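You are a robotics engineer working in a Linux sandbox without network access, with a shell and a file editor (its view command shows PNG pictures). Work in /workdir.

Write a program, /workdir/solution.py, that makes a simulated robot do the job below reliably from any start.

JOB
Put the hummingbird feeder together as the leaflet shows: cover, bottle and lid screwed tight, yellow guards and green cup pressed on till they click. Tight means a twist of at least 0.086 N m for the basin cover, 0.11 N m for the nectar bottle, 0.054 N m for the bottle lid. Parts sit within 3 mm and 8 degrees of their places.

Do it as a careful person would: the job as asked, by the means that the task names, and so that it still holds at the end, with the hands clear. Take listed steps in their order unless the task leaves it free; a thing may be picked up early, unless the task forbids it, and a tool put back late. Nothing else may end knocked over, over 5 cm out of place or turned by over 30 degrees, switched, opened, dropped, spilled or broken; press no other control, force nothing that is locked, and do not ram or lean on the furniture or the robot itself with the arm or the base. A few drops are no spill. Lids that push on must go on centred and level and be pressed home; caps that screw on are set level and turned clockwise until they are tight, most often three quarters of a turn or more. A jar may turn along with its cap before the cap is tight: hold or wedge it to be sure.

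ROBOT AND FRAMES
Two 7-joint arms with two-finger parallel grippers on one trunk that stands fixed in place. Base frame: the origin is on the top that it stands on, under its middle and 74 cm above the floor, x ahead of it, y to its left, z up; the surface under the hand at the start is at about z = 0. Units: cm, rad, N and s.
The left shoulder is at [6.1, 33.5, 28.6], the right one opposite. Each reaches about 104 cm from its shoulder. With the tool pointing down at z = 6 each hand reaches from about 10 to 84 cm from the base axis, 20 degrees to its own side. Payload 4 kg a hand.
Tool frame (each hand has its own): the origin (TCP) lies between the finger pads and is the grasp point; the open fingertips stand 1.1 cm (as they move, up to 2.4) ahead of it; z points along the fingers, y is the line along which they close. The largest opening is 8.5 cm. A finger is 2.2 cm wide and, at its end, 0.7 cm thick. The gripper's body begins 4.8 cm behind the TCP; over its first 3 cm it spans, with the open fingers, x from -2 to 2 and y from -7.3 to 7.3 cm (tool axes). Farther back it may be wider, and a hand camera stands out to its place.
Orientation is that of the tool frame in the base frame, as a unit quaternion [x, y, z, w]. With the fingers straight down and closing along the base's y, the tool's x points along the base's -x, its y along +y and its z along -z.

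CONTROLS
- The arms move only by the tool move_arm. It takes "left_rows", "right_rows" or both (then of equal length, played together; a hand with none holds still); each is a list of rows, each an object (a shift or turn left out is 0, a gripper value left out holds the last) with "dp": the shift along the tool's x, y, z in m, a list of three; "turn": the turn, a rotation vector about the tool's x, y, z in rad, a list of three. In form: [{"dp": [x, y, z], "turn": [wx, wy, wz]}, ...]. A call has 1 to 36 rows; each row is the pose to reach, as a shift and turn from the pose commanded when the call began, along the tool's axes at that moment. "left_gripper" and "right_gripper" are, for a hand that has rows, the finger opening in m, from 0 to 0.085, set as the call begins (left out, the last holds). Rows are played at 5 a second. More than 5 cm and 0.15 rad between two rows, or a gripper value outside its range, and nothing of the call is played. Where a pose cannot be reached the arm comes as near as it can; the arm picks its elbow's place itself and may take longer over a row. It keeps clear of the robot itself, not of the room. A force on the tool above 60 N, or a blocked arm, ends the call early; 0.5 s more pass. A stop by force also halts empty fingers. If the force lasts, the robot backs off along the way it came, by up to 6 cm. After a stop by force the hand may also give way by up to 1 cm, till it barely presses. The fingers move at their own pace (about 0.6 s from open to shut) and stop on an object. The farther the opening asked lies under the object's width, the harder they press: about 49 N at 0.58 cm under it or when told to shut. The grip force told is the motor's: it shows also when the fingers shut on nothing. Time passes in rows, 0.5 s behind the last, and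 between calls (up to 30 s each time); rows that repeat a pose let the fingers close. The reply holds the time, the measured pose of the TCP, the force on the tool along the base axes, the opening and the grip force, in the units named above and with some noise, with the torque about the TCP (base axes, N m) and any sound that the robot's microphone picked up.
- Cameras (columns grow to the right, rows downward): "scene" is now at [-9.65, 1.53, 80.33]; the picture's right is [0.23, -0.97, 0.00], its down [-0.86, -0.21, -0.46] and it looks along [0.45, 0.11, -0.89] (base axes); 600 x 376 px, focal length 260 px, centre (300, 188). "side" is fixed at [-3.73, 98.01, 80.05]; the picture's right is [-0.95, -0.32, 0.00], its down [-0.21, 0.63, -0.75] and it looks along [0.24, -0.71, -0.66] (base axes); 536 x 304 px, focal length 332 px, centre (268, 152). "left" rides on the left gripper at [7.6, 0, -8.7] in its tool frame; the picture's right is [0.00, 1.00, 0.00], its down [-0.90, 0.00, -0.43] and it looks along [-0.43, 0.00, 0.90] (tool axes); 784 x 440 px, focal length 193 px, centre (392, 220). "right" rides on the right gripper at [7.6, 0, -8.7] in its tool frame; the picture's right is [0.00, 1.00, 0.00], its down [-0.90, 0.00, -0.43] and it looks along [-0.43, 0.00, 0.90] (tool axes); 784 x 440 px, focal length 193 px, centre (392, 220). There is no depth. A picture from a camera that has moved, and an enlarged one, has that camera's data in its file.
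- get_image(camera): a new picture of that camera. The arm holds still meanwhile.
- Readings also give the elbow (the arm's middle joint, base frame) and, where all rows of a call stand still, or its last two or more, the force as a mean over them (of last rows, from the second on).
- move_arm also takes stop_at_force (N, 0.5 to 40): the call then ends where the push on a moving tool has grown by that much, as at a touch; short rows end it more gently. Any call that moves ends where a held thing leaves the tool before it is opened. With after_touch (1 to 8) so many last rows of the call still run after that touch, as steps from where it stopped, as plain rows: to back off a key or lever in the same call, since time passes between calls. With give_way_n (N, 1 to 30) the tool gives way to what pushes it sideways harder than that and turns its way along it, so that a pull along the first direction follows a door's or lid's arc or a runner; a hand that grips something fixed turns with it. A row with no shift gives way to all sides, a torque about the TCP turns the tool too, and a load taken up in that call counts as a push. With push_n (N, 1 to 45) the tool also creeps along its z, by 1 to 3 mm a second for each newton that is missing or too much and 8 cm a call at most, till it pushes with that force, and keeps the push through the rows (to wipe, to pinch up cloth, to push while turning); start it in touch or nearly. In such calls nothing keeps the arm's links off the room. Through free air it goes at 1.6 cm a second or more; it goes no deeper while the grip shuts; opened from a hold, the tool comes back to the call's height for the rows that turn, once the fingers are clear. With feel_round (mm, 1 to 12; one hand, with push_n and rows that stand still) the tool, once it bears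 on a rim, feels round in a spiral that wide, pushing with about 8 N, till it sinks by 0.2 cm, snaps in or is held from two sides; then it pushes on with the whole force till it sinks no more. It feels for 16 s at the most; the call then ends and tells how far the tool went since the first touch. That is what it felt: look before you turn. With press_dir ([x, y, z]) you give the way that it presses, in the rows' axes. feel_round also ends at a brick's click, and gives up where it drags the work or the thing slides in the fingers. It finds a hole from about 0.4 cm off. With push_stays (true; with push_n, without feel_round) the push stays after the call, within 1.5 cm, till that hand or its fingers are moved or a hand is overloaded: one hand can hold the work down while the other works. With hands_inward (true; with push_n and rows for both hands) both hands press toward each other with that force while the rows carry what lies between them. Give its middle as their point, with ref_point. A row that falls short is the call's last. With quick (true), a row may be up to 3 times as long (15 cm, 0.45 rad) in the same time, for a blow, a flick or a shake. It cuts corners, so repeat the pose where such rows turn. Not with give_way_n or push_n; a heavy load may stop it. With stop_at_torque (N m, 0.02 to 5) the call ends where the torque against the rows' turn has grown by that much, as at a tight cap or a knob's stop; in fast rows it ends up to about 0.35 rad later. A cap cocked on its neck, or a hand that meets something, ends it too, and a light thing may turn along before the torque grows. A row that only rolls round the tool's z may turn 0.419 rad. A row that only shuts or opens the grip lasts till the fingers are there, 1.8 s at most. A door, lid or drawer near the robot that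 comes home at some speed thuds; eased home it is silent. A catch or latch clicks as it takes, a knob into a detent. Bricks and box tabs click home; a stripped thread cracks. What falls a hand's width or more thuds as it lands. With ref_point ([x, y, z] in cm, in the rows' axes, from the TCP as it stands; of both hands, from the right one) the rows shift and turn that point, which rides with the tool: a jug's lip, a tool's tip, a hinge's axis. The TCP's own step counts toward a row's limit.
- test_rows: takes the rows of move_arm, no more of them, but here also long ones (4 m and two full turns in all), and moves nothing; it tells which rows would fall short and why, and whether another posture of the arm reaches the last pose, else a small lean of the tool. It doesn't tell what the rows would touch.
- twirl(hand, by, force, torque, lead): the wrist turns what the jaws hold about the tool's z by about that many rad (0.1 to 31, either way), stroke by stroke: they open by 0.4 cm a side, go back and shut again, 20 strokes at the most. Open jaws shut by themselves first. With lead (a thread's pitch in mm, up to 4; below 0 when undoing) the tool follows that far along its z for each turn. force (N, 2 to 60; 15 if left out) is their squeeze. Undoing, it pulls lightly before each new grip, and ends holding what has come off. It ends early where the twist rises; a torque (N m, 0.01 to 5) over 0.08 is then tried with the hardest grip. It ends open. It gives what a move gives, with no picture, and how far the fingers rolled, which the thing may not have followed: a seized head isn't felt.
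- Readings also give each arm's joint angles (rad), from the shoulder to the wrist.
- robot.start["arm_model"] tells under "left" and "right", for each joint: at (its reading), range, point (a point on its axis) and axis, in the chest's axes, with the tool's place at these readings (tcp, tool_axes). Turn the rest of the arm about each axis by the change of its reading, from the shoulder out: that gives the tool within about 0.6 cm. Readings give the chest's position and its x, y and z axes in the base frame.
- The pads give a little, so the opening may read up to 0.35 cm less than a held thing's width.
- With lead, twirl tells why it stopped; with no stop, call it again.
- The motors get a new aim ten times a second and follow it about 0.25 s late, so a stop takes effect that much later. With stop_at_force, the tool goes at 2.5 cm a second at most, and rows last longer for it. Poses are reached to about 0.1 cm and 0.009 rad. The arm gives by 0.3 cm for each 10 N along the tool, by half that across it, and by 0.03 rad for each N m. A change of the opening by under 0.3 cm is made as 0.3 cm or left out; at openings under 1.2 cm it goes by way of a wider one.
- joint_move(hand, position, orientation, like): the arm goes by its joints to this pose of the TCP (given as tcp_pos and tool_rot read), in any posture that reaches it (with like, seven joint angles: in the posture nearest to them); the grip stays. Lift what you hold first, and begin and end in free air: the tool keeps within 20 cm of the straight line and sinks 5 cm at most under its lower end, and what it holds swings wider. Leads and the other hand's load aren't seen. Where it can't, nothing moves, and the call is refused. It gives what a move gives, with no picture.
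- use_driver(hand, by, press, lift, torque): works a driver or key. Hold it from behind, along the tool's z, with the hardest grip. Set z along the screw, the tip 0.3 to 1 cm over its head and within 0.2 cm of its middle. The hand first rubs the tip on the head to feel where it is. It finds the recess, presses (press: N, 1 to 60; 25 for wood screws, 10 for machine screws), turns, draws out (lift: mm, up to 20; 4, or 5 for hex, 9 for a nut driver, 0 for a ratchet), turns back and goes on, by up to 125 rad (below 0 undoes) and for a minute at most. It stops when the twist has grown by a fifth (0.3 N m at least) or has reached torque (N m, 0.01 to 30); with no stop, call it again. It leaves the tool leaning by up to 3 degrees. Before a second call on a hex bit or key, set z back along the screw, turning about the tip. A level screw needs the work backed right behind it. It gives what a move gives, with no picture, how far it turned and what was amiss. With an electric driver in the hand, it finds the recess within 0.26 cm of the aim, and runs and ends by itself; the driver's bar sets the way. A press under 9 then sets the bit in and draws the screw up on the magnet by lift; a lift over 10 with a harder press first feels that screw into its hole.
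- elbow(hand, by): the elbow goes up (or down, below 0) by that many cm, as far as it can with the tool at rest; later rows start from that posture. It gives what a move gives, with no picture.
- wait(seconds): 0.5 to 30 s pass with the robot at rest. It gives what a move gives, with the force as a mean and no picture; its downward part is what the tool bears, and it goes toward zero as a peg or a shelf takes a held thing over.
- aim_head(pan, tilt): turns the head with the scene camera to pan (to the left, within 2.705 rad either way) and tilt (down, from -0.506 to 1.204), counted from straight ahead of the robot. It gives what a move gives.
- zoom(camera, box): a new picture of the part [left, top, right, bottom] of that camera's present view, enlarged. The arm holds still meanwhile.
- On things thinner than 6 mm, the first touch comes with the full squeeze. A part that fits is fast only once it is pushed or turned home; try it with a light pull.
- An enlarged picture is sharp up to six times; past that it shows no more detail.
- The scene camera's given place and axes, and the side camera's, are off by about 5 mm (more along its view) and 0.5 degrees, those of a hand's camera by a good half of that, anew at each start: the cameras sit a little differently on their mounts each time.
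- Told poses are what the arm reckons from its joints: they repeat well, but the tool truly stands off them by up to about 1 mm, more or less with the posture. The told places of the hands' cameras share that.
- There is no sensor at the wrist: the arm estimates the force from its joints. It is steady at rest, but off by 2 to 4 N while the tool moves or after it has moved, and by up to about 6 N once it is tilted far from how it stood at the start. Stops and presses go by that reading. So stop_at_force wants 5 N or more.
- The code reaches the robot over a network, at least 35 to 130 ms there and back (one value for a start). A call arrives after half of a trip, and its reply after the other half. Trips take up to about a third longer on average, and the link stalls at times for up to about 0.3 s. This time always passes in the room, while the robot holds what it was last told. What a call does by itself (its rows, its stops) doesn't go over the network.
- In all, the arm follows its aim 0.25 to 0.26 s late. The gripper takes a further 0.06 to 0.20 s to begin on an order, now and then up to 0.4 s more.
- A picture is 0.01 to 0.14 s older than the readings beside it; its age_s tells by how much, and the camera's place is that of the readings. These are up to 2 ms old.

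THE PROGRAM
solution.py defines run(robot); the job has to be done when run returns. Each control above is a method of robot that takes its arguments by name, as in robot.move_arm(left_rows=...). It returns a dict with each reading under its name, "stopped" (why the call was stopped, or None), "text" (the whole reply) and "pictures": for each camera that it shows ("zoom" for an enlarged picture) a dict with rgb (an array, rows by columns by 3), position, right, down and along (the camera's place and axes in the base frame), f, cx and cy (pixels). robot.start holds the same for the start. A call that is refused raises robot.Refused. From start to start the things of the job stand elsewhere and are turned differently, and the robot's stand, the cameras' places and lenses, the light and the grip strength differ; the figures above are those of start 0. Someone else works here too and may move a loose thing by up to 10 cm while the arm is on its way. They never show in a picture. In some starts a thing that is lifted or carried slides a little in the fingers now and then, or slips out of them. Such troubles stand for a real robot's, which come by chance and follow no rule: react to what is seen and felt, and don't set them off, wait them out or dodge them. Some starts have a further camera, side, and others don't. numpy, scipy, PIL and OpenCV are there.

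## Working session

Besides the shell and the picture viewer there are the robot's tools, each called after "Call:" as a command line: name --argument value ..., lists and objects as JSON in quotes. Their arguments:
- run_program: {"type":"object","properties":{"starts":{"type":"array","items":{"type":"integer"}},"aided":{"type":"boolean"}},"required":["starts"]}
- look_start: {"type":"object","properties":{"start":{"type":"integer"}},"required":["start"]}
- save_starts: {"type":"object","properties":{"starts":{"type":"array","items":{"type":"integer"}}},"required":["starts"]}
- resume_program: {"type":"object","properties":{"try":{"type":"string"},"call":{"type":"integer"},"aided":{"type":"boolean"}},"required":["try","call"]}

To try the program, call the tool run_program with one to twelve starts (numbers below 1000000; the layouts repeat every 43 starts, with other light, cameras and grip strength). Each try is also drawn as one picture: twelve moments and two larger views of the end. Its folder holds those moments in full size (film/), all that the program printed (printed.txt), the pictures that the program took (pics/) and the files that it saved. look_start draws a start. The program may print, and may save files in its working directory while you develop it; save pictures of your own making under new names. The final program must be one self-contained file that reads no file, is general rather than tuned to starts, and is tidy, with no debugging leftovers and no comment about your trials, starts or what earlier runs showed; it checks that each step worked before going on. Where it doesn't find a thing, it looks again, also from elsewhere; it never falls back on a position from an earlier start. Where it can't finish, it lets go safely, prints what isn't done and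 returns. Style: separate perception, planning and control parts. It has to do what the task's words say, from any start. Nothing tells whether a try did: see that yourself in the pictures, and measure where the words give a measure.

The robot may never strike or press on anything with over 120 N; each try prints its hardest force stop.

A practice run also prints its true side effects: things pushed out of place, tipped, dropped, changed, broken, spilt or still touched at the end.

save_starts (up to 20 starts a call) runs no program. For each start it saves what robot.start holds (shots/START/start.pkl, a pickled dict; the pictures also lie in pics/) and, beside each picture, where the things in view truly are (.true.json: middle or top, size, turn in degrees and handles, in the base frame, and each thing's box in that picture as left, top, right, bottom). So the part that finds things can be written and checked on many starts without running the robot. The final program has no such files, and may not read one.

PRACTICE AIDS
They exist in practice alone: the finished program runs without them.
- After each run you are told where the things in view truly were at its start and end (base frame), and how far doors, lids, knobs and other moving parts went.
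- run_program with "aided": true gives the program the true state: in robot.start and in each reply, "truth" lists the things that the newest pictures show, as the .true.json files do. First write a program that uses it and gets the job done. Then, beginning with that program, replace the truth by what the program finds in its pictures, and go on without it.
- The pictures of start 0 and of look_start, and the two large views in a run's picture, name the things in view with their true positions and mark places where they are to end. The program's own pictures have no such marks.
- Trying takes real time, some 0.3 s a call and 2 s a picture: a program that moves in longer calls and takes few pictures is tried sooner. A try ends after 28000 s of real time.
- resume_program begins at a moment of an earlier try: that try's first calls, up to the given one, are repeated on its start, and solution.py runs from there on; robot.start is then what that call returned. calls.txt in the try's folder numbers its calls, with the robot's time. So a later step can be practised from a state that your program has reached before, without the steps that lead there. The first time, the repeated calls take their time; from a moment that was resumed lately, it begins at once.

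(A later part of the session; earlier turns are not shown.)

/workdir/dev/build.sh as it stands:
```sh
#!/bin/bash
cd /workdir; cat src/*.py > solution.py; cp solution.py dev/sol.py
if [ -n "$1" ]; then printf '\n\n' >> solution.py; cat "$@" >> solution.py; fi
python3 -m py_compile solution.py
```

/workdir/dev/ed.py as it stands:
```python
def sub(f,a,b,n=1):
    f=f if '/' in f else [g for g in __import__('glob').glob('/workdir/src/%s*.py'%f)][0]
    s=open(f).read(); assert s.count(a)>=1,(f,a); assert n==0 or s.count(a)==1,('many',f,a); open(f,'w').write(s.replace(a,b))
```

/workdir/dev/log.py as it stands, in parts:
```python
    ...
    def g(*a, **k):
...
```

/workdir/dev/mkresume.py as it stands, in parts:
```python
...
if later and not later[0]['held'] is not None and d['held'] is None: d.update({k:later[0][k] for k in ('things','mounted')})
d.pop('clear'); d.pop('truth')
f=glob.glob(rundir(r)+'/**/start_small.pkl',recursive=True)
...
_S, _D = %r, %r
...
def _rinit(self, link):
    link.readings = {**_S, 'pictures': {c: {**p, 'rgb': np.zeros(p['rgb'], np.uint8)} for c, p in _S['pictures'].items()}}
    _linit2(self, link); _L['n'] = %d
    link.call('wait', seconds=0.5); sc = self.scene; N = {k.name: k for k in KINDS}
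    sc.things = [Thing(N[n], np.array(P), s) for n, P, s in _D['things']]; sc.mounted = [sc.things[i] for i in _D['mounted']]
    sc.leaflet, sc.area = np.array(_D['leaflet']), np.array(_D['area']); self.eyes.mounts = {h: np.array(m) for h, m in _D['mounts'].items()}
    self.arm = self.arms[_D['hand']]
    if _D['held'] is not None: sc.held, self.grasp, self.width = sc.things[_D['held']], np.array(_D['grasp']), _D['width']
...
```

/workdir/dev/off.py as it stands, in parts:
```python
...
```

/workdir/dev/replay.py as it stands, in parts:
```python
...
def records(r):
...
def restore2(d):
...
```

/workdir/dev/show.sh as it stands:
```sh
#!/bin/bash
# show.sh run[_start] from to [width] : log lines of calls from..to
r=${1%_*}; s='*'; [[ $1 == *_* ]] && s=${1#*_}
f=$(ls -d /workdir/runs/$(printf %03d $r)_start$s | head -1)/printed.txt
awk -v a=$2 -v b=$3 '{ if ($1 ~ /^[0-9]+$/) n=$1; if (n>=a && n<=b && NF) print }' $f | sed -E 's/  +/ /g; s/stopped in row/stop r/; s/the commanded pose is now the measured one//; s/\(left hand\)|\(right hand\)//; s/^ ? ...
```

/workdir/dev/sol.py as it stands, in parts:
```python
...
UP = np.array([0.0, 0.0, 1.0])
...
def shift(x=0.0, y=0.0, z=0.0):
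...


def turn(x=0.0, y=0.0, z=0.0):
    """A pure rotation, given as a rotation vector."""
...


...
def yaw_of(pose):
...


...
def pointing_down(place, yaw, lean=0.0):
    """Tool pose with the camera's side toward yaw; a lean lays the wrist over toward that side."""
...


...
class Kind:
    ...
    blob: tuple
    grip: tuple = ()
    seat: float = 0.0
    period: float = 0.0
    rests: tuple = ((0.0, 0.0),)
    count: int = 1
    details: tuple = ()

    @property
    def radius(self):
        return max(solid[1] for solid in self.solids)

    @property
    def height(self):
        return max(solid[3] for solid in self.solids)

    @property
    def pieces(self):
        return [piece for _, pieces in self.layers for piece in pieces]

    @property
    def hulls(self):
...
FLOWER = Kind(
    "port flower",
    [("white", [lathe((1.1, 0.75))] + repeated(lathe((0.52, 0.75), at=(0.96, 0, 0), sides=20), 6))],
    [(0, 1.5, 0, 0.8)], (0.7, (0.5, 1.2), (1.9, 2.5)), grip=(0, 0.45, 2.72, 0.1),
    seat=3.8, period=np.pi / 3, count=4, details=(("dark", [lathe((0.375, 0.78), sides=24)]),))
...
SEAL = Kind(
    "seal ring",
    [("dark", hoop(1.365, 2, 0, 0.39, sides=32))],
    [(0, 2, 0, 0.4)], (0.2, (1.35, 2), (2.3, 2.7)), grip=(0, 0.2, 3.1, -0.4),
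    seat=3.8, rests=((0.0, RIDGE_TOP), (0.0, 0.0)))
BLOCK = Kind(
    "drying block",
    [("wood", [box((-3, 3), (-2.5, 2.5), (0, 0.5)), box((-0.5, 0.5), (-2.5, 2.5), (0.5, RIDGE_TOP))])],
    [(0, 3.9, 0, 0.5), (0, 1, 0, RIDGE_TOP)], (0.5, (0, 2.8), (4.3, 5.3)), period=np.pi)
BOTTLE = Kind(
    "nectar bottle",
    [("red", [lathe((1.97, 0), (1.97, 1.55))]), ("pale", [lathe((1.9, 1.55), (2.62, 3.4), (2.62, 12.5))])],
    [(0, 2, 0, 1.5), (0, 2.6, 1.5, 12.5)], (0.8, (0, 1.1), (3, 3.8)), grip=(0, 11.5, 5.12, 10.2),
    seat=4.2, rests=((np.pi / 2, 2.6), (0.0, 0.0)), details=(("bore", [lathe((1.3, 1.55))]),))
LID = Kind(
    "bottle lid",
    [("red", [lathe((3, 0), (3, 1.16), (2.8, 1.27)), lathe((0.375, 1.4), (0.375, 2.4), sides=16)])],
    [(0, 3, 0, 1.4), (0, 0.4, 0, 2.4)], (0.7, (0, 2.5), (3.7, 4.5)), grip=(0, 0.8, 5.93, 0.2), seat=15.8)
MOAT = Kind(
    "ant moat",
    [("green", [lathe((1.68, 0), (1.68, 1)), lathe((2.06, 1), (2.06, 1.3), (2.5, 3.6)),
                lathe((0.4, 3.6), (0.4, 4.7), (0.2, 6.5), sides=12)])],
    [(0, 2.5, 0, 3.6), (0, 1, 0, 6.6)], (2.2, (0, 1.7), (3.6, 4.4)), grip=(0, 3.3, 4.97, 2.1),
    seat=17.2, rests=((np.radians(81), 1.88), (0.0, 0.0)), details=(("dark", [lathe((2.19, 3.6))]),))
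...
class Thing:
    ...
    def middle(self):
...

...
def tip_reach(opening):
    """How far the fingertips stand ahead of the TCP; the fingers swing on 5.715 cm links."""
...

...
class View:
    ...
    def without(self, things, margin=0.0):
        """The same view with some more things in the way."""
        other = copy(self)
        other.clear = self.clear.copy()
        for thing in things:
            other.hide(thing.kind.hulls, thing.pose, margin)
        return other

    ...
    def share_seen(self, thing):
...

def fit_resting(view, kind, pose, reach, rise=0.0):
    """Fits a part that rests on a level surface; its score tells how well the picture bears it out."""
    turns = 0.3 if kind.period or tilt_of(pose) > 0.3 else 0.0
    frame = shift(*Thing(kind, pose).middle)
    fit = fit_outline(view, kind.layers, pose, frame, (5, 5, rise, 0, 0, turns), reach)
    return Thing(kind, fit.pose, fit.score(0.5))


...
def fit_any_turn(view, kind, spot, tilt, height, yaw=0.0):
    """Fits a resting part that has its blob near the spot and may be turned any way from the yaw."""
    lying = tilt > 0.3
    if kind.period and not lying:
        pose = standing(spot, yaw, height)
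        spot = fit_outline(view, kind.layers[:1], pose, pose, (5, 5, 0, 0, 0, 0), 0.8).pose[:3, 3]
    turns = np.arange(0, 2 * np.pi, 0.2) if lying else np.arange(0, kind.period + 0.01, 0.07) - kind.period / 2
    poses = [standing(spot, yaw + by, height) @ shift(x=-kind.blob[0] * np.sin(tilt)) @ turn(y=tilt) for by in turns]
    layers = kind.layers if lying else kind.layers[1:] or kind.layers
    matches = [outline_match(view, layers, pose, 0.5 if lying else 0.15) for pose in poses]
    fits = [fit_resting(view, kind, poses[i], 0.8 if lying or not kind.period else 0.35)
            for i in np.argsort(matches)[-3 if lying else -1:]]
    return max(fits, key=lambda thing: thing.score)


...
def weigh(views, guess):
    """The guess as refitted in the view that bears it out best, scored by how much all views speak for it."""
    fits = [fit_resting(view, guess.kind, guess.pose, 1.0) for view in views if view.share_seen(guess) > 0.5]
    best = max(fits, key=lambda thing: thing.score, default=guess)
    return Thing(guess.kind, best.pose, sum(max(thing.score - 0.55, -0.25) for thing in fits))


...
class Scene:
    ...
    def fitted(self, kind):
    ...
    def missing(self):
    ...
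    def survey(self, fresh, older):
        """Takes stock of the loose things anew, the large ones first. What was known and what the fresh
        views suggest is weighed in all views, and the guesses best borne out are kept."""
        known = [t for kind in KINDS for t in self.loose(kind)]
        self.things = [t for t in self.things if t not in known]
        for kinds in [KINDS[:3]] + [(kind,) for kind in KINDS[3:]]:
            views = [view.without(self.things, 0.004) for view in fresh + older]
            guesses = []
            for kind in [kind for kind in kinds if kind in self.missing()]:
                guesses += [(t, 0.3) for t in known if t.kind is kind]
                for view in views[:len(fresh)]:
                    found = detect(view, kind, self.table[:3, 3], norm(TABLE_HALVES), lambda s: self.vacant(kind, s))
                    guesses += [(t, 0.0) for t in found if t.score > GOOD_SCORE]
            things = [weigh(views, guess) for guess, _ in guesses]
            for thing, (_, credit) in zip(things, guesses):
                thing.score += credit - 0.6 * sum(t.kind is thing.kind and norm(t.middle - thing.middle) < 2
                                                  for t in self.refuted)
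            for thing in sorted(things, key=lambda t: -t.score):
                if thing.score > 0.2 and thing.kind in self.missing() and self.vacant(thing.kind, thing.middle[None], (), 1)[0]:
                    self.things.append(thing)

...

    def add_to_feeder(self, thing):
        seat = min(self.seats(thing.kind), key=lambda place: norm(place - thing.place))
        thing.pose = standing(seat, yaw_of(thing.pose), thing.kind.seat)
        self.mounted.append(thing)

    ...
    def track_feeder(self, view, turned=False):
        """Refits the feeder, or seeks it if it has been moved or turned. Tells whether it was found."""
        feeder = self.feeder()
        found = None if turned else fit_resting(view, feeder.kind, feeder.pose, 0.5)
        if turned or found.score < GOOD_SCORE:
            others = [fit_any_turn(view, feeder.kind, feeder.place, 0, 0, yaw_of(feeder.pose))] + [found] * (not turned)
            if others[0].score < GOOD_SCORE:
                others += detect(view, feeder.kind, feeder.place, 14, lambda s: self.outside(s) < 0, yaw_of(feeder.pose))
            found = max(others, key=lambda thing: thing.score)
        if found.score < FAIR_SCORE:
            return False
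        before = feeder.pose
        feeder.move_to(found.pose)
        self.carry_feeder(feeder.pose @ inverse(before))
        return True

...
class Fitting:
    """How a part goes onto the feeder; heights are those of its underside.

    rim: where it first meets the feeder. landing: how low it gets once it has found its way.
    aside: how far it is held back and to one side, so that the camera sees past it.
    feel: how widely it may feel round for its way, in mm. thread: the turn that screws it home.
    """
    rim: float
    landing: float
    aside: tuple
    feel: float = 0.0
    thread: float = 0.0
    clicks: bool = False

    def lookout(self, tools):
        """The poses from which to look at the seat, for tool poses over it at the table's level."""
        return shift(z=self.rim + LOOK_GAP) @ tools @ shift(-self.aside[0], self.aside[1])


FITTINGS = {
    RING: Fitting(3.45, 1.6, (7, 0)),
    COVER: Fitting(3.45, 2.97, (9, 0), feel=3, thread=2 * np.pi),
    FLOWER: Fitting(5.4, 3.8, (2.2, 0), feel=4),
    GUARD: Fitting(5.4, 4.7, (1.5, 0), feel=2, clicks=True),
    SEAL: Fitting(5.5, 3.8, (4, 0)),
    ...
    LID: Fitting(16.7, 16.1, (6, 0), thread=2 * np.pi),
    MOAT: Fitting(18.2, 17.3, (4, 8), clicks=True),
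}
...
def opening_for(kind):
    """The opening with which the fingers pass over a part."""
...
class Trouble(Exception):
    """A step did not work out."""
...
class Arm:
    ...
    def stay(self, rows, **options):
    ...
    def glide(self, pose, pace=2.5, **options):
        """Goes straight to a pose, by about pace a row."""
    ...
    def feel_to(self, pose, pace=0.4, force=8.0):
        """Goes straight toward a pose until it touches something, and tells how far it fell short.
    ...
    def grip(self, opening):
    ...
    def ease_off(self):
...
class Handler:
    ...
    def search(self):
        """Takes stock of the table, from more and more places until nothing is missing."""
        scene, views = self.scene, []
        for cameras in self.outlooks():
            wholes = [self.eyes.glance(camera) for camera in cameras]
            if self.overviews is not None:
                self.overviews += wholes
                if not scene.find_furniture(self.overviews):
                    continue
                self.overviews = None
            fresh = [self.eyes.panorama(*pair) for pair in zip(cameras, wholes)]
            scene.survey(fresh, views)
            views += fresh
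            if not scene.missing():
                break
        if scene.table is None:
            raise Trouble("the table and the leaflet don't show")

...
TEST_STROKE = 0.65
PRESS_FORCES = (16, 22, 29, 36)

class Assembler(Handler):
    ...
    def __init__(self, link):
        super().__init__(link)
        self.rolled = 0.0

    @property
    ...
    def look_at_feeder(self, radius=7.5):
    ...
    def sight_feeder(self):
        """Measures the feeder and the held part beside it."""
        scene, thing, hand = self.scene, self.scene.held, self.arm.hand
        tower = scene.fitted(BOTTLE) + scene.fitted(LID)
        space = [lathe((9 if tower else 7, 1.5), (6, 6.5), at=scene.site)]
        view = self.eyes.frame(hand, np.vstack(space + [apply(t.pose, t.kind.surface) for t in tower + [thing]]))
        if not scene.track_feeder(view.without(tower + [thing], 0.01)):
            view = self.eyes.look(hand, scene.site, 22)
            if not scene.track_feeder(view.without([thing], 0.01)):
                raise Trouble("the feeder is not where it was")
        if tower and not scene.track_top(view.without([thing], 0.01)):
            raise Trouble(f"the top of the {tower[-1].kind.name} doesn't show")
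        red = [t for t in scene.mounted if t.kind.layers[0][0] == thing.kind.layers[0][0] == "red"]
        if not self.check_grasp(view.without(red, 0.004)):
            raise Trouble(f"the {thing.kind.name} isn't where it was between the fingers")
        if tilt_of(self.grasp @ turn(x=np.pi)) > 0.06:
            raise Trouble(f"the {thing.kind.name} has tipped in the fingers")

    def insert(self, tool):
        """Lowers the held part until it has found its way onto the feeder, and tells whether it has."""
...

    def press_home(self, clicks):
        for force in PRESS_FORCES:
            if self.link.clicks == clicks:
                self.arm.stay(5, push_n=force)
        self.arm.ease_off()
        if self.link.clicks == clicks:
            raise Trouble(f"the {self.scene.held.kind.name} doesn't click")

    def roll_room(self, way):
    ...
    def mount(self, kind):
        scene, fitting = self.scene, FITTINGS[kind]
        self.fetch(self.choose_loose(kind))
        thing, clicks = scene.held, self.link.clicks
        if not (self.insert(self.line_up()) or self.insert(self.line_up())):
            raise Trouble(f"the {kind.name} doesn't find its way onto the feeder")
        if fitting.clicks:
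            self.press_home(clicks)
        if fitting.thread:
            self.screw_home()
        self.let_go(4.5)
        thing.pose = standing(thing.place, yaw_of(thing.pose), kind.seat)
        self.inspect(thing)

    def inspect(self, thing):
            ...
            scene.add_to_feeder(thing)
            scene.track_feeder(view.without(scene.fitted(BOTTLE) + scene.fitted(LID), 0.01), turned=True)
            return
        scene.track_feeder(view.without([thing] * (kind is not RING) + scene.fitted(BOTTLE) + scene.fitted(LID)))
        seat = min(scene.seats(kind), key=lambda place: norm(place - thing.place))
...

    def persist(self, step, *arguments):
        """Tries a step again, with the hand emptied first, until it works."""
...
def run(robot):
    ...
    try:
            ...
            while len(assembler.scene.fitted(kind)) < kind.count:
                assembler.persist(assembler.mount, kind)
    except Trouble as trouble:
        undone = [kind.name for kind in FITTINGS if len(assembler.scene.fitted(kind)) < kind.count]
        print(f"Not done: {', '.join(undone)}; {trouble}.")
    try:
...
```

```bash
cd /workdir && cat > /tmp/a.py <<'E'
import sys; sys.path.insert(0,'dev')
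from replay import *
import sol
R=records('52_1')
V=[restore2(d)[0] for d in R[4:8]]
sc=restore2(R[7])[1]
w=sol.weigh
def ww(views,g):
    r=w(views,g)
    if g.kind is FLOWER: print(g.middle.round(1),round(g.score,2),'->',round(r.score,2),[ (round(v.share_seen(g),2), round(fit_resting(v,g.kind,g.pose,1.0).score,2)) for v in views])
    return r
sol.weigh=ww
sc.survey(V,[]); print(sc.missing())
E
python3 /tmp/a.py 2>&1 | cut -c1-200
```

```text
[35.1 21.7  0.4] 1.0 -> 1.78 [(np.float64(1.0), 1.0), (np.float64(1.0), 1.0), (np.float64(1.0), 1.0), (np.float64(1.0), 0.98)]
[ 15.5 -10.7   0.4] 1.0 -> 0.2 [(np.float64(1.0), 1.0), (np.float64(0.0), 0.0), (np.float64(1.0), 0.26), (np.float64(0.0), 0.0)]
[28.9 20.9  0.4] 0.98 -> 1.05 [(np.float64(1.0), 0.97), (np.float64(1.0), 1.0), (np.float64(1.0), 0.25), (np.float64(1.0), 0.98)]
[34.2 32.2  0.4] 0.93 -> 1.03 [(np.float64(1.0), 0.93), (np.float64(1.0), 1.0), (np.float64(1.0), 0.25), (np.float64(1.0), 1.0)]
[35.8 21.1  0.4] 1.0 -> 1.78 [(np.float64(1.0), 1.0), (np.float64(1.0), 1.0), (np.float64(1.0), 1.0), (np.float64(1.0), 0.98)]
[29.6 20.4  0.4] 1.0 -> 1.77 [(np.float64(1.0), 0.98), (np.float64(1.0), 1.0), (np.float64(1.0), 1.0), (np.float64(1.0), 0.98)]
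[34.9 31.6  0.4] 1.0 -> 1.7 [(np.float64(1.0), 0.92), (np.float64(1.0), 1.0), (np.float64(1.0), 0.99), (np.float64(1.0), 1.0)]
[35.6 20.4  0.4] 1.0 -> 1.08 [(np.float64(1.0), 0.29), (np.float64(1.0), 1.0), (np.float64(1.0), 1.0), (np.float64(1.0), 0.98)]
[29.4 19.7  0.4] 1.0 -> 1.77 [(np.float64(1.0), 0.98), (np.float64(1.0), 1.0), (np.float64(1.0), 1.0), (np.float64(1.0), 0.98)]
[ 15.9 -11.8   0.4] 1.0 -> 0.2 [(np.float64(1.0), 0.23), (np.float64(0.0), 0.0), (np.float64(1.0), 1.0), (np.float64(0.0), 0.0)]
[34.6 30.8  0.4] 0.99 -> 1.72 [(np.float64(1.0), 0.93), (np.float64(1.0), 1.0), (np.float64(1.0), 0.99), (np.float64(1.0), 1.0)]
[29.5 19.8  0.4] 1.0 -> 1.75 [(np.float64(1.0), 0.97), (np.float64(1.0), 1.0), (np.float64(1.0), 1.0), (np.float64(1.0), 0.98)]
[34.8 31.1  0.4] 1.0 -> 1.72 [(np.float64(1.0), 0.93), (np.float64(1.0), 1.0), (np.float64(1.0), 0.99), (np.float64(1.0), 1.0)]
[35.7 20.5  0.4] 0.98 -> 1.08 [(np.float64(1.0), 0.26), (np.float64(1.0), 1.0), (np.float64(1.0), 1.0), (np.float64(1.0), 0.98)]
[Kind(name='drying block', layers=[('wood', [array([[-3. , -2.5,  0. ],
       [-3. , -2.5,  0.5],
       [-3. ,  2.5,  0. ],
       [-3. ,  2.5,  0.5],
       [ 3. , -2.5,  0. ],
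       [ 3. , -2.5,  0.5],
       [ 3. ,  2.5,  0. ],
       [ 3. ,  2.5,  0.5]]), array([[-0.5, -2.5,  0.5],
       [-0.5, -2.5,  1.3],
       [-0.5,  2.5,  0.5],
       [-0.5,  2.5,  1.3],
       [ 0.5, -2.5,  0.5],
       [ 0.5, -2.5,  1.3],
       [ 0.5,  2.5,  0.5],
       [ 0.5,  2.5,  1.3]])])], solids=[(0, 3.9, 0, 0.5), (0, 1, 0, 1.3)], blob=(0.5, (0, 2.8), (4.3, 5.3)), grip=(), seat=0.0, period=3.141592653589793, rests=((0.0, 0.0),), count=1, details=()), Kin
       [ 1.09470320e+00,  1.07818854e-01,  7.50000000e-01],
       [ 1.07886381e+00,  2.14599354e-01,  7.50000000e-01],
       [ 1.05263437e+00,  3.19313145e-01,  7.50000000e-01],
       [ 1.01626749e+00,  4.20951776e-01,  7.50000000e-01],
       [ 9.70113391e-01,  5.18536411e-01,  7.50000000e-01],
       [ 9.14616574e-01,  6.11127256e-01,  7.50000000e-01],
       [ 8.50311499e-01,  6.97832613e-01,  7.50000000e-01],
       [ 7.77817459e-01,  7.77817459e-01,  7.50000000e-01],
       [ 6.97832613e-01,  8.50311499e-01,  7.50000000e-01],
       [ 6.11127256e-01,  9.14616574e-01,  7.50000000e-01],
       [ 5.18536411e-01,  9.70113391e-01,  7.50000000e-01],
       [ 4.20951776e-01,  1.01626749e+00,  7.50000000e-01],
       [ 3.19313145e-01,  1.05263437e+00,  7.50000000e-01],
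       [ 2.14599354e-01,  1.07886381e+00,  7.50000000e-01],
       [ 1.07818854e-01,  1.09470320e+00,  7.50000000e-01],
       [ 6.73555740e-17,  1.10000000e+00,  7.50000000e-01],
       [-1.07818854e-01,  1.09470320e+00,  7.50000000e-01],
       [-2.14599354e-01,  1.07886381e+00,  7.50000000e-01],
       [-3.19313145e-01,  1.05263437e+00,  7.50000000e-01],
       [-4.20951776e-01,  1.01626749e+00,  7.50000000e-01],
       [-5.18536411e-01,  9.70113391e-01,  7.50000000e-01],
       [-6.11127256e-01,  9.14616574e-01,  7.50000000e-01],
       [-6.97832613e-01,  8.50311499e-01,  7.50000000e-01],
       [-7.77817459e-01,  7.77817459e-01,  7.50000000e-01],
       [-8.50311499e-01,  6.97832613e-01,  7.50000000e-01],
       [-9.14616574e-01,  6.11127256e-01,  7.50000000e-01],
       [-9.70113391e-01,  5.18536411e-01,  7.50000000e-01],
       [-1.01626749e+00,  4.20951776e-01,  7.50000000e-01],
       [-1.05263437e+00,  3.19313145e-01,  7.50000000e-01],
       [-1.07886381e+00,  2.14599354e-01,  7.50000000e-01],
       [-1.09470320e+00,  1.07818854e-01,  7.50000000e-01],
       [-1.10000000e+00,  1.34711148e-16,  7.50000000e-01],
       [-1.09470320e+00, -1.07818854e-01,  7.50000000e-01],
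       [-1.07886381e+00, -2.14599354e-01,  7.50000000e-01],
       [-1.05263437e+00, -3.19313145e-01,  7.50000000e-01],
       [-1.01626749e+00, -4.20951776e-01,  7.50000000e-01],
       [-9.70113391e-01, -5.18536411e-01,  7.50000000e-01],
       [-9.14616574e-01, -6.11127256e-01,  7.50000000e-01],
       [-8.50311499e-01, -6.97832613e-01,  7.50000000e-01],
       [-7.77817459e-01, -7.77817459e-01,  7.50000000e-01],
       [-6.97832613e-01, -8.50311499e-01,  7.50000000e-01],
       [-6.11127256e-01, -9.14616574e-01,  7.50000000e-01],
       [-5.18536411e-01, -9.70113391e-01,  7.50000000e-01],
       [-4.20951776e-01, -1.01626749e+00,  7.50000000e-01],
       [-3.19313145e-01, -1.05263437e+00,  7.50000000e-01],
       [-2.14599354e-01, -1.07886381e+00,  7.50000000e-01],
       [-1.07818854e-01, -1.09470320e+00,  7.50000000e-01],
       [-2.02066722e-16, -1.10000000e+00,  7.50000000e-01],
       [ 1.07818854e-01, -1.09470320e+00,  7.50000000e-01],
       [ 2.14599354e-01, -1.07886381e+00,  7.50000000e-01],
       [ 3.19313145e-01, -1.05263437e+00,  7.50000000e-01],
       [ 4.20951776e-01, -1.01626749e+00,  7.50000000e-01],
       [ 5.18536411e-01, -9.70113391e-01,  7.50000000e-01],
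       [ 6.11127256e-01, -9.14616574e-01,  7.50000000e-01],
       [ 6.97832613e-01, -8.50311499e-01,  7.50000000e-01],
       [ 7.77817459e-01, -7.77817459e-01,  7.50000000e-01],
       [ 8.50311499e-01, -6.97832613e-01,  7.50000000e-01],
       [ 9.14616574e-01, -6.11127256e-01,  7.50000000e-01],
       [ 9.70113391e-01, -5.18536411e-01,  7.50000000e-01],
       [ 1.01626749e+00, -4.20951776e-01,  7.50000000e-01],
       [ 1.05263437e+00, -3.19313145e-01,  7.50000000e-01],
       [ 1.07886381e+00, -2.14599354e-01,  7.50000000e-01],
       [ 1.09470320e+00, -1.07818854e-01,  7.50000000e-01]]), array([[ 1.48000000e+00,  0.00000000e+00,  7.50000000e-01],
       [ 1.45454939e+00,  1.60688837e-01,  7.50000000e-01],
       [ 1.38068884e+00,  3.05648331e-01,  7.50000000e-01],
       [ 1.26564833e+00,  4.20688837e-01,  7.50000000e-01],
       [ 1.12068884e+00,  4.94549388e-01,  7.50000000e-01],
       [ 9.60000000e-01,  5.20000000e-01,  7.50000000e-01],
       [ 7.99311163e-01,  4.94549388e-01,  7.50000000e-01],
       [ 6.54351669e-01,  4.20688837e-01,  7.50000000e-01],
       [ 5.39311163e-01,  3.05648331e-01,  7.50000000e-01],
       [ 4.65450612e-01,  1.60688837e-01,  7.50000000e-01],
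       [ 4.40000000e-01,  6.36816336e-17,  7.50000000e-01],
       [ 4.65450612e-01, -1.60688837e-01,  7.50000000e-01],
       [ 5.39311163e-01, -3.05648331e-01,  7.50000000e-01],
       [ 6.54351669e-01, -4.20688837e-01,  7.50000000e-01],
       [ 7.99311163e-01, -4.94549388e-01,  7.50000000e-01],
       [ 9.60000000e-01, -5.20000000e-01,  7.50000000e-01],
       [ 1.12068884e+00, -4.94549388e-01,  7.50000000e-01],
       [ 1.26564833e+00, -4.20688837e-01,  7.50000000e-01],
       [ 1.38068884e+00, -3.05648331e-01,  7.50000000e-01],
       [ 1.45454939e+00, -1.60688837e-01,  7.50000000e-01]]), array([[ 0.74      ,  1.2817176 ,  0.75      ],
       [ 0.58811408,  1.34002114,  0.75      ],
       [ 0.4256452 ,  1.34853577,  0.75      ],
       [ 0.26849695,  1.30642803,  0.75      ],
       [ 0.13205208,  1.2178197 ,  0.75      ],
       [ 0.02966679,  1.09138439,  0.75      ],
       [-0.02863675,  0.93949847,  0.75      ],
       [-0.03715139,  0.77702959,  0.75      ],
       [ 0.00495636,  0.61988133,  0.75      ],
       [ 0.09356469,  0.48343647,  0.75      ],
       [ 0.22      ,  0.38105118,  0.75      ],
       [ 0.37188592,  0.32274764,  0.75      ],
       [ 0.5343548 ,  0.314233  ,  0.75      ],
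       [ 0.69150305,  0.35634075,  0.75      ],
       [ 0.82794792,  0.44494908,  0.75      ],
       [ 0.93033321,  0.57138439,  0.75      ],
       [ 0.98863675,  0.72327031,  0.75      ],
       [ 0.99715139,  0.88573919,  0.75      ],
       [ 0.95504364,  1.04288744,  0.75      ],
       [ 0.86643531,  1.1793323 ,  0.75      ]]), array([[-0.74      ,  1.2817176 ,  0.75      ],
       [-0.86643531,  1.1793323 ,  0.75      ],
       [-0.95504364,  1.04288744,  0.75      ],
       [-0.99715139,  0.88573919,  0.75      ],
       [-0.98863675,  0.72327031,  0.75      ],
       [-0.93033321,  0.57138439,  0.75      ],
       [-0.82794792,  0.44494908,  0.75      ],
       [-0.69150305,  0.35634075,  0.75      ],
       [-0.5343548 ,  0.314233  ,  0.75      ],
       [-0.37188592,  0.32274764,  0.75      ],
       [-0.22      ,  0.38105118,  0.75      ],
       [-0.09356469,  0.48343647,  0.75      ],
       [-0.00495636,  0.61988133,  0.75      ],
       [ 0.03715139,  0.77702959,  0.75      ],
       [ 0.02863675,  0.93949847,  0.75      ],
       [-0.02966679,  1.09138439,  0.75      ],
       [-0.13205208,  1.2178197 ,  0.75      ],
       [-0.26849695,  1.30642803,  0.75      ],
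       [-0.4256452 ,  1.34853577,  0.75      ],
       [-0.58811408,  1.34002114,  0.75      ]]), array([[-1.48000000e+00,  1.81247726e-16,  7.50000000e-01],
       [-1.45454939e+00, -1.60688837e-01,  7.50000000e-01],
       [-1.38068884e+00, -3.05648331e-01,  7.50000000e-01],
       [-1.26564833e+00, -4.20688837e-01,  7.50000000e-01],
       [-1.12068884e+00, -4.94549388e-01,  7.50000000e-01],
       [-9.60000000e-01, -5.20000000e-01,  7.50000000e-01],
       [-7.99311163e-01, -4.94549388e-01,  7.50000000e-01],
       [-6.54351669e-01, -4.20688837e-01,  7.50000000e-01],
       [-5.39311163e-01, -3.05648331e-01,  7.50000000e-01],
       [-4.65450612e-01, -1.60688837e-01,  7.50000000e-01],
       [-4.40000000e-01, -9.79717439e-18,  7.50000000e-01],
       [-4.65450612e-01,  1.60688837e-01,  7.50000000e-01],
       [-5.39311163e-01,  3.05648331e-01,  7.50000000e-01],
       [-6.54351669e-01,  4.20688837e-01,  7.50000000e-01],
       [-7.99311163e-01,  4.94549388e-01,  7.50000000e-01],
       [-9.60000000e-01,  5.20000000e-01,  7.50000000e-01],
       [-1.12068884e+00,  4.94549388e-01,  7.50000000e-01],
       [-1.26564833e+00,  4.20688837e-01,  7.50000000e-01],
       [-1.38068884e+00,  3.05648331e-01,  7.50000000e-01],
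       [-1.45454939e+00,  1.60688837e-01,  7.50000000e-01]]), array([[-0.74      , -1.2817176 ,  0.75      ],
       [-0.58811408, -1.34002114,  0.75      ],
       [-0.4256452 , -1.34853577,  0.75      ],
       [-0.26849695, -1.30642803,  0.75      ],
       [-0.13205208, -1.2178197 ,  0.75      ],
       [-0.02966679, -1.09138439,  0.75      ],
       [ 0.02863675, -0.93949847,  0.75      ],
       [ 0.03715139, -0.77702959,  0.75      ],
       [-0.00495636, -0.61988133,  0.75      ],
       [-0.09356469, -0.48343647,  0.75      ],
       [-0.22      , -0.38105118,  0.75      ],
       [-0.37188592, -0.32274764,  0.75      ],
       [-0.5343548 , -0.314233  ,  0.75      ],
       [-0.69150305, -0.35634075,  0.75      ],
       [-0.82794792, -0.44494908,  0.75      ],
       [-0.93033321, -0.57138439,  0.75      ],
       [-0.98863675, -0.72327031,  0.75      ],
       [-0.99715139, -0.88573919,  0.75      ],
       [-0.95504364, -1.04288744,  0.75      ],
       [-0.86643531, -1.1793323 ,  0.75      ]]), array([[ 0.74      , -1.2817176 ,  0.75      ],
       [ 0.86643531, -1.1793323 ,  0.75      ],
       [ 0.95504364, -1.04288744,  0.75      ],
       [ 0.99715139, -0.88573919,  0.75      ],
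       [ 0.98863675, -0.72327031,  0.75      ],
       [ 0.93033321, -0.57138439,  0.75      ],
       [ 0.82794792, -0.44494908,  0.75      ],
       [ 0.69150305, -0.35634075,  0.75      ],
       [ 0.5343548 , -0.314233  ,  0.75      ],
       [ 0.37188592, -0.32274764,  0.75      ],
       [ 0.22      , -0.38105118,  0.75      ],
       [ 0.09356469, -0.48343647,  0.75      ],
       [ 0.00495636, -0.61988133,  0.75      ],
       [-0.03715139, -0.77702959,  0.75      ],
       [-0.02863675, -0.93949847,  0.75      ],
       [ 0.02966679, -1.09138439,  0.75      ],
       [ 0.13205208, -1.2178197 ,  0.75      ],
       [ 0.26849695, -1.30642803,  0.75      ],
       [ 0.4256452 , -1.34853577,  0.75      ],
       [ 0.58811408, -1.34002114,  0.75      ]])])], solids=[(0, 1.5, 0, 0.8)], blob=(0.7, (0.5, 1.2), (1.9, 2.5)), grip=(0, 0.45, 2.72, 0.1), seat=3.8, period=1.0471975511965976, rests=((0.0, 0.0),),
       [ 3.62222185e-01,  9.70571419e-02,  7.80000000e-01],
       [ 3.24759526e-01,  1.87500000e-01,  7.80000000e-01],
       [ 2.65165043e-01,  2.65165043e-01,  7.80000000e-01],
       [ 1.87500000e-01,  3.24759526e-01,  7.80000000e-01],
       [ 9.70571419e-02,  3.62222185e-01,  7.80000000e-01],
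       [ 2.29621275e-17,  3.75000000e-01,  7.80000000e-01],
       [-9.70571419e-02,  3.62222185e-01,  7.80000000e-01],
       [-1.87500000e-01,  3.24759526e-01,  7.80000000e-01],
       [-2.65165043e-01,  2.65165043e-01,  7.80000000e-01],
       [-3.24759526e-01,  1.87500000e-01,  7.80000000e-01],
       [-3.62222185e-01,  9.70571419e-02,  7.80000000e-01],
       [-3.75000000e-01,  4.59242550e-17,  7.80000000e-01],
       [-3.62222185e-01, -9.70571419e-02,  7.80000000e-01],
       [-3.24759526e-01, -1.87500000e-01,  7.80000000e-01],
       [-2.65165043e-01, -2.65165043e-01,  7.80000000e-01],
       [-1.87500000e-01, -3.24759526e-01,  7.80000000e-01],
       [-9.70571419e-02, -3.62222185e-01,  7.80000000e-01],
       [-6.88863825e-17, -3.75000000e-01,  7.80000000e-01],
       [ 9.70571419e-02, -3.62222185e-01,  7.80000000e-01],
       [ 1.87500000e-01, -3.24759526e-01,  7.80000000e-01],
       [ 2.65165043e-01, -2.65165043e-01,  7.80000000e-01],
       [ 3.24759526e-01, -1.87500000e-01,  7.80000000e-01],
       [ 3.62222185e-01, -9.70571419e-02,  7.80000000e-01]])]),))]
```

```bash
cd /workdir && echo "Kind.__repr__=lambda k:k.name" >> dev/off.py && cat > /tmp/e.py <<'E'
import sys; sys.path.insert(0,'/workdir/dev')
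from ed import sub
sub('30','''    fits = [fit_resting(view, guess.kind, guess.pose, 1.0) for view in views if view.share_seen(guess) > 0.5]
    best = max(fits, key=lambda thing: thing.score, default=guess)
''','''    fits = [best_of(fit_resting(view, guess.kind, guess.pose, reach) for reach in (0.8, 2.0))
            for view in views if view.share_seen(guess) > 0.5]
    best = best_of(fits) if fits else guess
''')
sub('30','''    fits = [fit_resting(view, kind, poses[i], 0.8 if lying or not kind.period else 0.35)
            for i in np.argsort(matches)[-3 if lying else -1:]]
    return max(fits, key=lambda thing: thing.score)
''','''    poses = [poses[i] for i in np.argsort(matches)[-3 if lying else -1:]]
    if kind is BLOCK:
        return best_of(fit_resting(view, kind, poses[0] @ turn(z=by), 0.8) for by in (0, np.pi / 2))
    return best_of(fit_resting(view, kind, pose, 0.8 if lying or not kind.period else 0.35) for pose in poses)
''')
sub('30','''def fit_resting(view''','''def best_of(things):
    return max(things, key=lambda thing: thing.score)


def fit_resting(view''')
sub('35','found = max(others, key=lambda thing: thing.score)','found = best_of(others)')
sub('30','''        other.clear = self.clear.copy()
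''','''        other.clear, other.tones = self.clear.copy(), dict(self.tones)
''')
sub('35','''            views = [view.without(self.things, 0.004) for view in fresh + older]
''','''            if not set(kinds) & set(self.missing()):
                continue
            in_the_way = [t for t in self.things if (t.kind, *kinds) != (BLOCK, SEAL)]
            views = [view.without(in_the_way, 0.004) for view in fresh + older]
''')
sub('55','''            views += fresh
''','''            views = (views + fresh)[-6:]
''')
E
python3 /tmp/e.py; dev/build.sh; sed -i 's/^sc.survey.*/import time; t0=time.time(); sc.survey(V,[]); print(sc.missing(), time.time()-t0, [(t.kind,t.middle.round(1).tolist(),round(t.score,1)) for t in sc.things])/; s/if g.kind is FLOWER/if 0/' /tmp/a.py; python3 /tmp/a.py 2>&1 | cut -c1-900
```

```text
[] 13.275956153869629 [(perch ring, [30.2, 46.2, 0.5], 1.7), (feeder basin, [18.0, 27.6, 1.7], 1.3), (basin cover, [20.4, 71.2, 1.4], 0.9), (bottle lid, [31.1, 1.3, 1.2], 1.3), (nectar bottle, [25.6, -14.7, 2.6], 1.2), (ant moat, [52.0, -3.0, 2.4], 1.1), (drying block, [43.4, 16.2, 0.6], 1.7), (seal ring, [43.4, 15.5, 1.5], 1.4), (port flower, [35.1, 21.7, 0.4], 1.8), (port flower, [29.6, 20.4, 0.4], 1.8), (port flower, [34.9, 31.6, 0.4], 1.8), (port flower, [15.5, -10.7, 0.4], 0.9), (bee guard, [33.7, 15.8, 0.7], 1.8), (bee guard, [35.2, -14.8, 0.7], 1.3), (bee guard, [34.5, -23.7, 0.7], 1.3), (bee guard, [16.6, 16.4, 0.7], 0.9)]
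```

```bash
cd /workdir && cat > /tmp/e.py <<'E'
import sys; sys.path.insert(0,'/workdir/dev')
from ed import sub
sub('45','''    feel: how widely it may feel round for its way, in mm. thread: the turn that screws it home.
''','''    feel: how widely it may feel round for its way, in mm. thread: the turn that screws it home.
    press: the opening with which the fingertips press it till it clicks, and the height of that face on it.
''')
sub('45','    clicks: bool = False\n','    press: tuple = ()\n')
sub('45','feel=2, clicks=True)','feel=2, press=(0.0, 1.4))')
sub('45','(4, 8), clicks=True)','(4, 8), press=(3.9, 3.6))')
sub('60','PRESS_FORCES = (16, 22, 29, 36)','PRESS_FORCES = (12, 18, 24, 30, 37, 45)')
sub('60','''    def press_home(self, clicks):
        for force in PRESS_FORCES:
            if self.link.clicks == clicks:
                self.arm.stay(5, push_n=force)
        self.arm.ease_off()
        if self.link.clicks == clicks:
            raise Trouble(f"the {self.scene.held.kind.name} doesn't click")
''','''    def press_home(self):
        """Presses the part that was last put on with the fingertips, ever harder until it clicks."""
        arm, thing = self.arm, self.scene.mounted[-1]
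        opening, height = FITTINGS[thing.kind].press
        if self.link.clicks > self.clicks:
            return
        touch = pointing_down(thing.place + (height + tip_reach(opening)) * UP, yaw_of(arm.pose))
        arm.grip(opening)
        arm.glide(shift(z=0.8) @ touch)
        if arm.feel_to(touch, 0.2, 6) < 0.5:
            for force in PRESS_FORCES:
                if self.link.clicks == self.clicks:
                    arm.stay(5, push_n=force)
            arm.ease_off()
        arm.glide(shift(z=3.5) @ touch, 0.8)
        arm.grip(opening_for(thing.kind))
        self.scene.track_feeder(self.look_at_feeder().without(self.scene.tower))
        if self.link.clicks == self.clicks:
            raise Trouble(f"the {thing.kind.name} doesn't click")
''')
sub('60','''        thing, clicks = scene.held, self.link.clicks
''','''        thing, self.clicks = scene.held, self.link.clicks
''')
sub('60','''        if fitting.clicks:
            self.press_home(clicks)
''','')
sub('60','        self.rolled = 0.0\n','        self.rolled, self.clicks = 0.0, 0\n')
sub('60','''                assembler.persist(assembler.mount, kind)
''','''                assembler.persist(assembler.mount, kind)
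                if FITTINGS[kind].press:
                    assembler.persist(assembler.press_home)
''')
sub('35','''    def add_to_feeder(self, thing):''','''    @property
    def tower(self):
        """The parts that stand on the cover's neck and hide it."""
        return [t for t in self.mounted if t.kind in (BOTTLE, LID, MOAT)]

    def add_to_feeder(self, thing):''')
sub('60','''        tower = scene.fitted(BOTTLE) + scene.fitted(LID)
''','''        tower = scene.tower
''')
sub('60','view.without(scene.fitted(BOTTLE) + scene.fitted(LID), 0.01)','view.without(scene.tower, 0.01)')
sub('60','+ scene.fitted(BOTTLE) + scene.fitted(LID)))','+ scene.tower))')
sub('dev/mkresume.py',"sc.leaflet, sc.area = np.array(_D['leaflet']), np.array(_D['area']);","self.overviews = None; sc.leaflet, sc.table = np.array(_D['leaflet']), np.array(_D['table']);")
sub('dev/mkresume.py',"d.pop('clear'); d.pop('truth')","d.pop('clear'); d.pop('truth'); d.pop('rgb',0)")
E
python3 /tmp/e.py; dev/show.sh 52_34 236 262 150 | cut -c1-150 | grep -v "^ *[a-z]"; tail -3 runs/052_start34/printed.txt | cut -c1-600
```

```text
236 . l 10r {saf: 6} [42.75,47.79,6.42] F [-1.3,2.9,2.5] Tz 0.05 w 2.73 g 45.7 
237 . l 2r {gripper: 0.0357} [42.75,47.76,6.29] F [0.8,1.7,-2.5] Tz -0.03 w 3.55 g 0.0 
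238 . l 4r [42.76,47.74,10.84] F [-2.4,1.7,-1.1] Tz -0.1 w 3.55 g 0.1 
238 > inspect flower [42.76 47.74] z3.80 y180 t0.0 s5.09 TRUE [42.8,47.6] y1.0 t0 z[3.8,4.6]
239 < track_feeder True cover [40.65 51.53] z2.58 y30 t0.0 s7.13 TRUE [40.6,51.5] y120.0 t0 z[2.6,5.5] best 0.75 
239 < inspect None flower [42.82 47.7 ] z3.80 y-179 t0.0 s5.09 TRUE [42.8,47.6] y1.0 t0 z[3.8,4.6] 
239 > mount bee guard
239 > fetch guard [38.16 12.39] z0.00 y0 t0.0 s7.94 TRUE [38.6,11.5] y59.0 t0 z[0.0,1.4]
239 < next_move Move(left c0.3 lean0 goal None) 
240 . l 2r {gripper: 0.0233} [42.71,47.72,10.79] F [-2.7,1.3,-1.1] Tz -0.09 w 2.35 g 0.1 
241 . l J [38.1,12.36,8.72] F [0.1,2.9,-1.7] Tz -0.03 w 2.35 g 0.0 
241 > confirm guard [38.16 12.39] z0.00 y0 t0.0 s7.94 TRUE [38.6,11.5] y59.0 t0 z[0.0,1.4]
242 < update 
242 < next_move Move(left c0.1 lean0 goal None) 
242 > close_on guard [38.56 11.39] z0.00 y0 t0.0 s7.94 TRUE [38.6,11.5] y59.0 t0 z[0.0,1.4] P([0. 0. 2.69] y30)
243 . l 3r [38.61,11.34,8.63] F [0.7,1.5,-0.3] Tz -0.1 w 2.35 g 0.0 
244 . l 9r {saf: 12} [38.6,11.44,4.28] F [-0.6,3.4,0.3] Tz 0.16 w 2.35 g 0.0 
245 . l 4r {saf: 10} [38.54,11.32,2.72] F [-1.6,1.5,-1.1] Tz -0.08 w 2.35 g 0.2 
246 . l 6r {gripper: 0.0058} [38.55,11.35,2.71] F [-1.0,1.2,-0.8] Tz -0.06 w 1.48 g 39.0 
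247 . l 5r [38.48,11.42,8.75] F [-2.4,2.7,-2.5] Tz -0.05 w 1.48 g 38.9 
247 > line_up
248 . l J [43.57,46.35,9.6] F [0.5,1.0,-2.1] Tz -0.13 w 1.48 g 38.5 
248 > sight_feeder
249 < track_feeder True cover [40.58 51.47] z2.58 y30 t0.0 s7.13 TRUE [40.6,51.5] y120.0 t0 z[2.6,5.5] best 0.76 
249 < fit_held guard [43.52 46.46] z6.90 y90 t0.5 s1.00 TRUE [43.5,46.4] y146.0 t0 z[6.9,8.3] in tool [ 0.11 -0. 2.7 ] was [ 0.04 -0. 2.71] rot [-0. 0
249 < fit_held guard [43.43 46.59] z7.14 y90 t0.5 s1.00 TRUE [43.5,46.4] y146.0 t0 z[6.9,8.3] in tool [ 0.27 -0.02 2.46] was [ 0.04 -0. 2.71] rot [-0.
249 < line_up P([42.81 47.55 2.7 ] y120) 
249 > insert P([42.81 47.55 2.7 ] y120)
250 . l 1r [42.84,47.55,9.56] F [-0.6,1.9,-1.4] Tz -0.07 w 1.48 g 38.4 
251 . l 2r [42.72,47.55,8.47] F [-0.7,3.1,-0.7] Tz -0.05 w 1.48 g 37.9 
252 . l 5r [42.85,47.61,8.46] F [-0.7,2.8,-0.6] Tz -0.02 w 1.48 g 38.1 
253 . l 5r [42.84,47.57,8.47] F [-0.5,1.0,-0.5] Tz 0.03 w 1.48 g 39.2 
254 . l 6r {saf: 6} [42.85,47.57,7.43] F [-1.5,1.3,-0.7] Tz -0.08 w 1.48 g 38.5 
254 > press_home 0
255 . l 5r {push_n: 16} [42.95,47.59,7.38] F [-4.0,-0.4,16.1] Tz -0.08 w 1.48 g 38.7 
256 . l 5r {push_n: 22} [42.96,47.58,7.23] F [-4.7,0.4,21.7] Tz -0.01 w 1.48 g 38.1 heard: snap
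257 . l 3r {push_n: 3} [42.93,47.6,7.24] F [-0.5,3.6,2.5] Tz -0.03 w 1.48 g 37.9 
258 . l 2r {gripper: 0.0233} [42.84,47.62,7.05] F [-0.1,1.4,-1.4] Tz 0.02 w 2.33 g 0.1 
259 . l 4r [42.86,47.59,11.67] F [0.8,1.1,-2.0] Tz -0.1 w 2.33 g 0.1 
259 > inspect guard [42.88 47.7 ] z4.60 y90 t0.0 s7.94 TRUE [42.9,47.7] y144.0 t0 z[4.6,6.0]
260 < track_feeder True cover [40.7 51.52] z2.58 y30 t0.0 s7.13 TRUE [40.7,51.5] y120.0 t0 z[2.6,5.5] best 0.74 
260 < inspect None guard [42.88 47.7 ] z4.60 y90 t0.0 s7.94 TRUE [42.9,47.7] y144.0 t0 z[4.6,6.0] 
260 > mount bee guard
260 > fetch guard [49.03 8.4 ] z0.00 y0 t0.0 s7.94 TRUE [48.9,8.0] y19.0 t0 z[0.0,1.4]
260 < next_move Move(left c2.0 lean0 goal None) 
261 . l J [48.99,8.37,8.65] F [-0.3,3.1,-2.2] Tz 0.15 w 2.33 g 0.2 
261 > confirm guard [49.03 8.4 ] z0.00 y0 t0.0 s7.94 TRUE [48.9,8.0] y19.0 t0 z[0.0,1.4]
262 < update 
262 < next_move Move(left c1.8 lean0 goal None) 
262 > close_on guard [48.88 8.06] z0.00 y0 t0.0 s7.94 TRUE [48.9,8.0] y19.0 t0 z[0.0,1.4] P([0. 0. 2.69] y120)
                                                                                                                                                                                                                                                                                                                                                                                                                                                                                                                                                                                                                        
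TROUBLES ["278 the bee guard doesn't click", "307 the bee guard doesn't click", "334 the bee guard doesn't click", "360 the bee guard doesn't click", "387 the bee guard doesn't click", "415 the bee guard doesn't click"]
END calls 424 t 920.1 mounted 8
```

```bash
cd /workdir && python3 dev/mkresume.py 52_34 260
```

```text
runs/052_start34 mounted 8 held None
```

Call:
resume_program --try "052_start34" --call 260 --aided true

```text
start 34: the program ran to its end; ended at 1139 s after 546 calls; force stops 0; side effects: none; picture: runs/053_start34/film.png
truly, at the start (base frame, cm): feeder basin middle [40.6, 51.3, 1.7], turned -106.0 degrees; perch ring middle [55.7, 30.6, 0.5], turned -63.0 degrees; port flower middle [33.6, 15.1, 0.4], turned -101.0 degrees; port flower middle [33.0, 27.5, 0.4], turned -64.0 degrees; port flower middle [0.5, -9.8, 0.4], turned -176.0 degrees; port flower middle [31.5, 2.4, 0.4], turned 65.0 degrees; seal ring middle [40.3, 2.0, 1.5], turned -121.0 degrees; basin cover middle [65.7, 58.2, 1.5], turned 110.0 degrees; bee guard middle [25.5, 3.4, 0.7], turned 83.0 degrees; bee guard middle [48.9, 8.0, 0.7], turned 19.0 degrees; bee guard middle [38.6, 11.5, 0.7], turned 59.0 degrees; bee guard middle [35.5, 7.5, 0.7], turned 19.0 degrees; nectar bottle middle [5.3, 12.7, 2.6], turned -144.0 degrees; bottle lid middle [45.7, 14.0, 1.2], turned -42.0 degrees; ant moat middle [20.9, -3.0, 2.4], turned 132.0 degrees; drying block middle [40.3, 2.0, 0.7], turned -121.0 degrees
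truly, at the end (base frame, cm): perch ring middle [41.3, 51.8, 2.1], turned -120.0 degrees; port flower middle [42.9, 55.8, 4.2], turned 168.0 degrees; port flower middle [38.2, 54.1, 4.2], turned -13.0 degrees; port flower middle [44.9, 49.5, 4.2], turned 14.0 degrees; port flower middle [38.0, 48.2, 4.2], turned -110.0 degrees; seal ring middle [40.3, 2.0, 1.5], turned -121.0 degrees; basin cover middle [41.3, 51.8, 4.0], turned 117.0 degrees; bee guard middle [44.5, 52.9, 4.5], turned 42.0 degrees; bee guard middle [37.3, 49.8, 5.3], turned -51.0 degrees; bee guard middle [39.3, 55.7, 5.3], turned 18.0 degrees; nectar bottle middle [5.3, 12.7, 2.6], turned -144.0 degrees; bottle lid middle [51.7, 16.9, 1.2], turned -39.0 degrees; ant moat middle [20.9, -3.0, 2.4], turned 132.0 degrees
                                                                                                                                                                                                                                                                                                                                                                                                                                                                                                                                                                                                                                                                                                                                                                                                                                                                                                                                                                                                                                                                                                                                                                                                                                                                                                                                                                                                                                                                                                                                                                                                                                                             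                                                                                                                                                                                                                                                                                                                                                                                                                                                                                                                                                                                                    
TROUBLES ["323 the bee guard isn't where it was between the fingers", "357 the bee guard doesn't sit in its place", '469 the bee guard is nowhere to be seen', '581 the bee guard is nowhere to be seen', '693 the bee guard is nowhere to be seen', '805 the bee guard is nowhere to be seen']
END calls 806 t 1138.7 mounted 10
```

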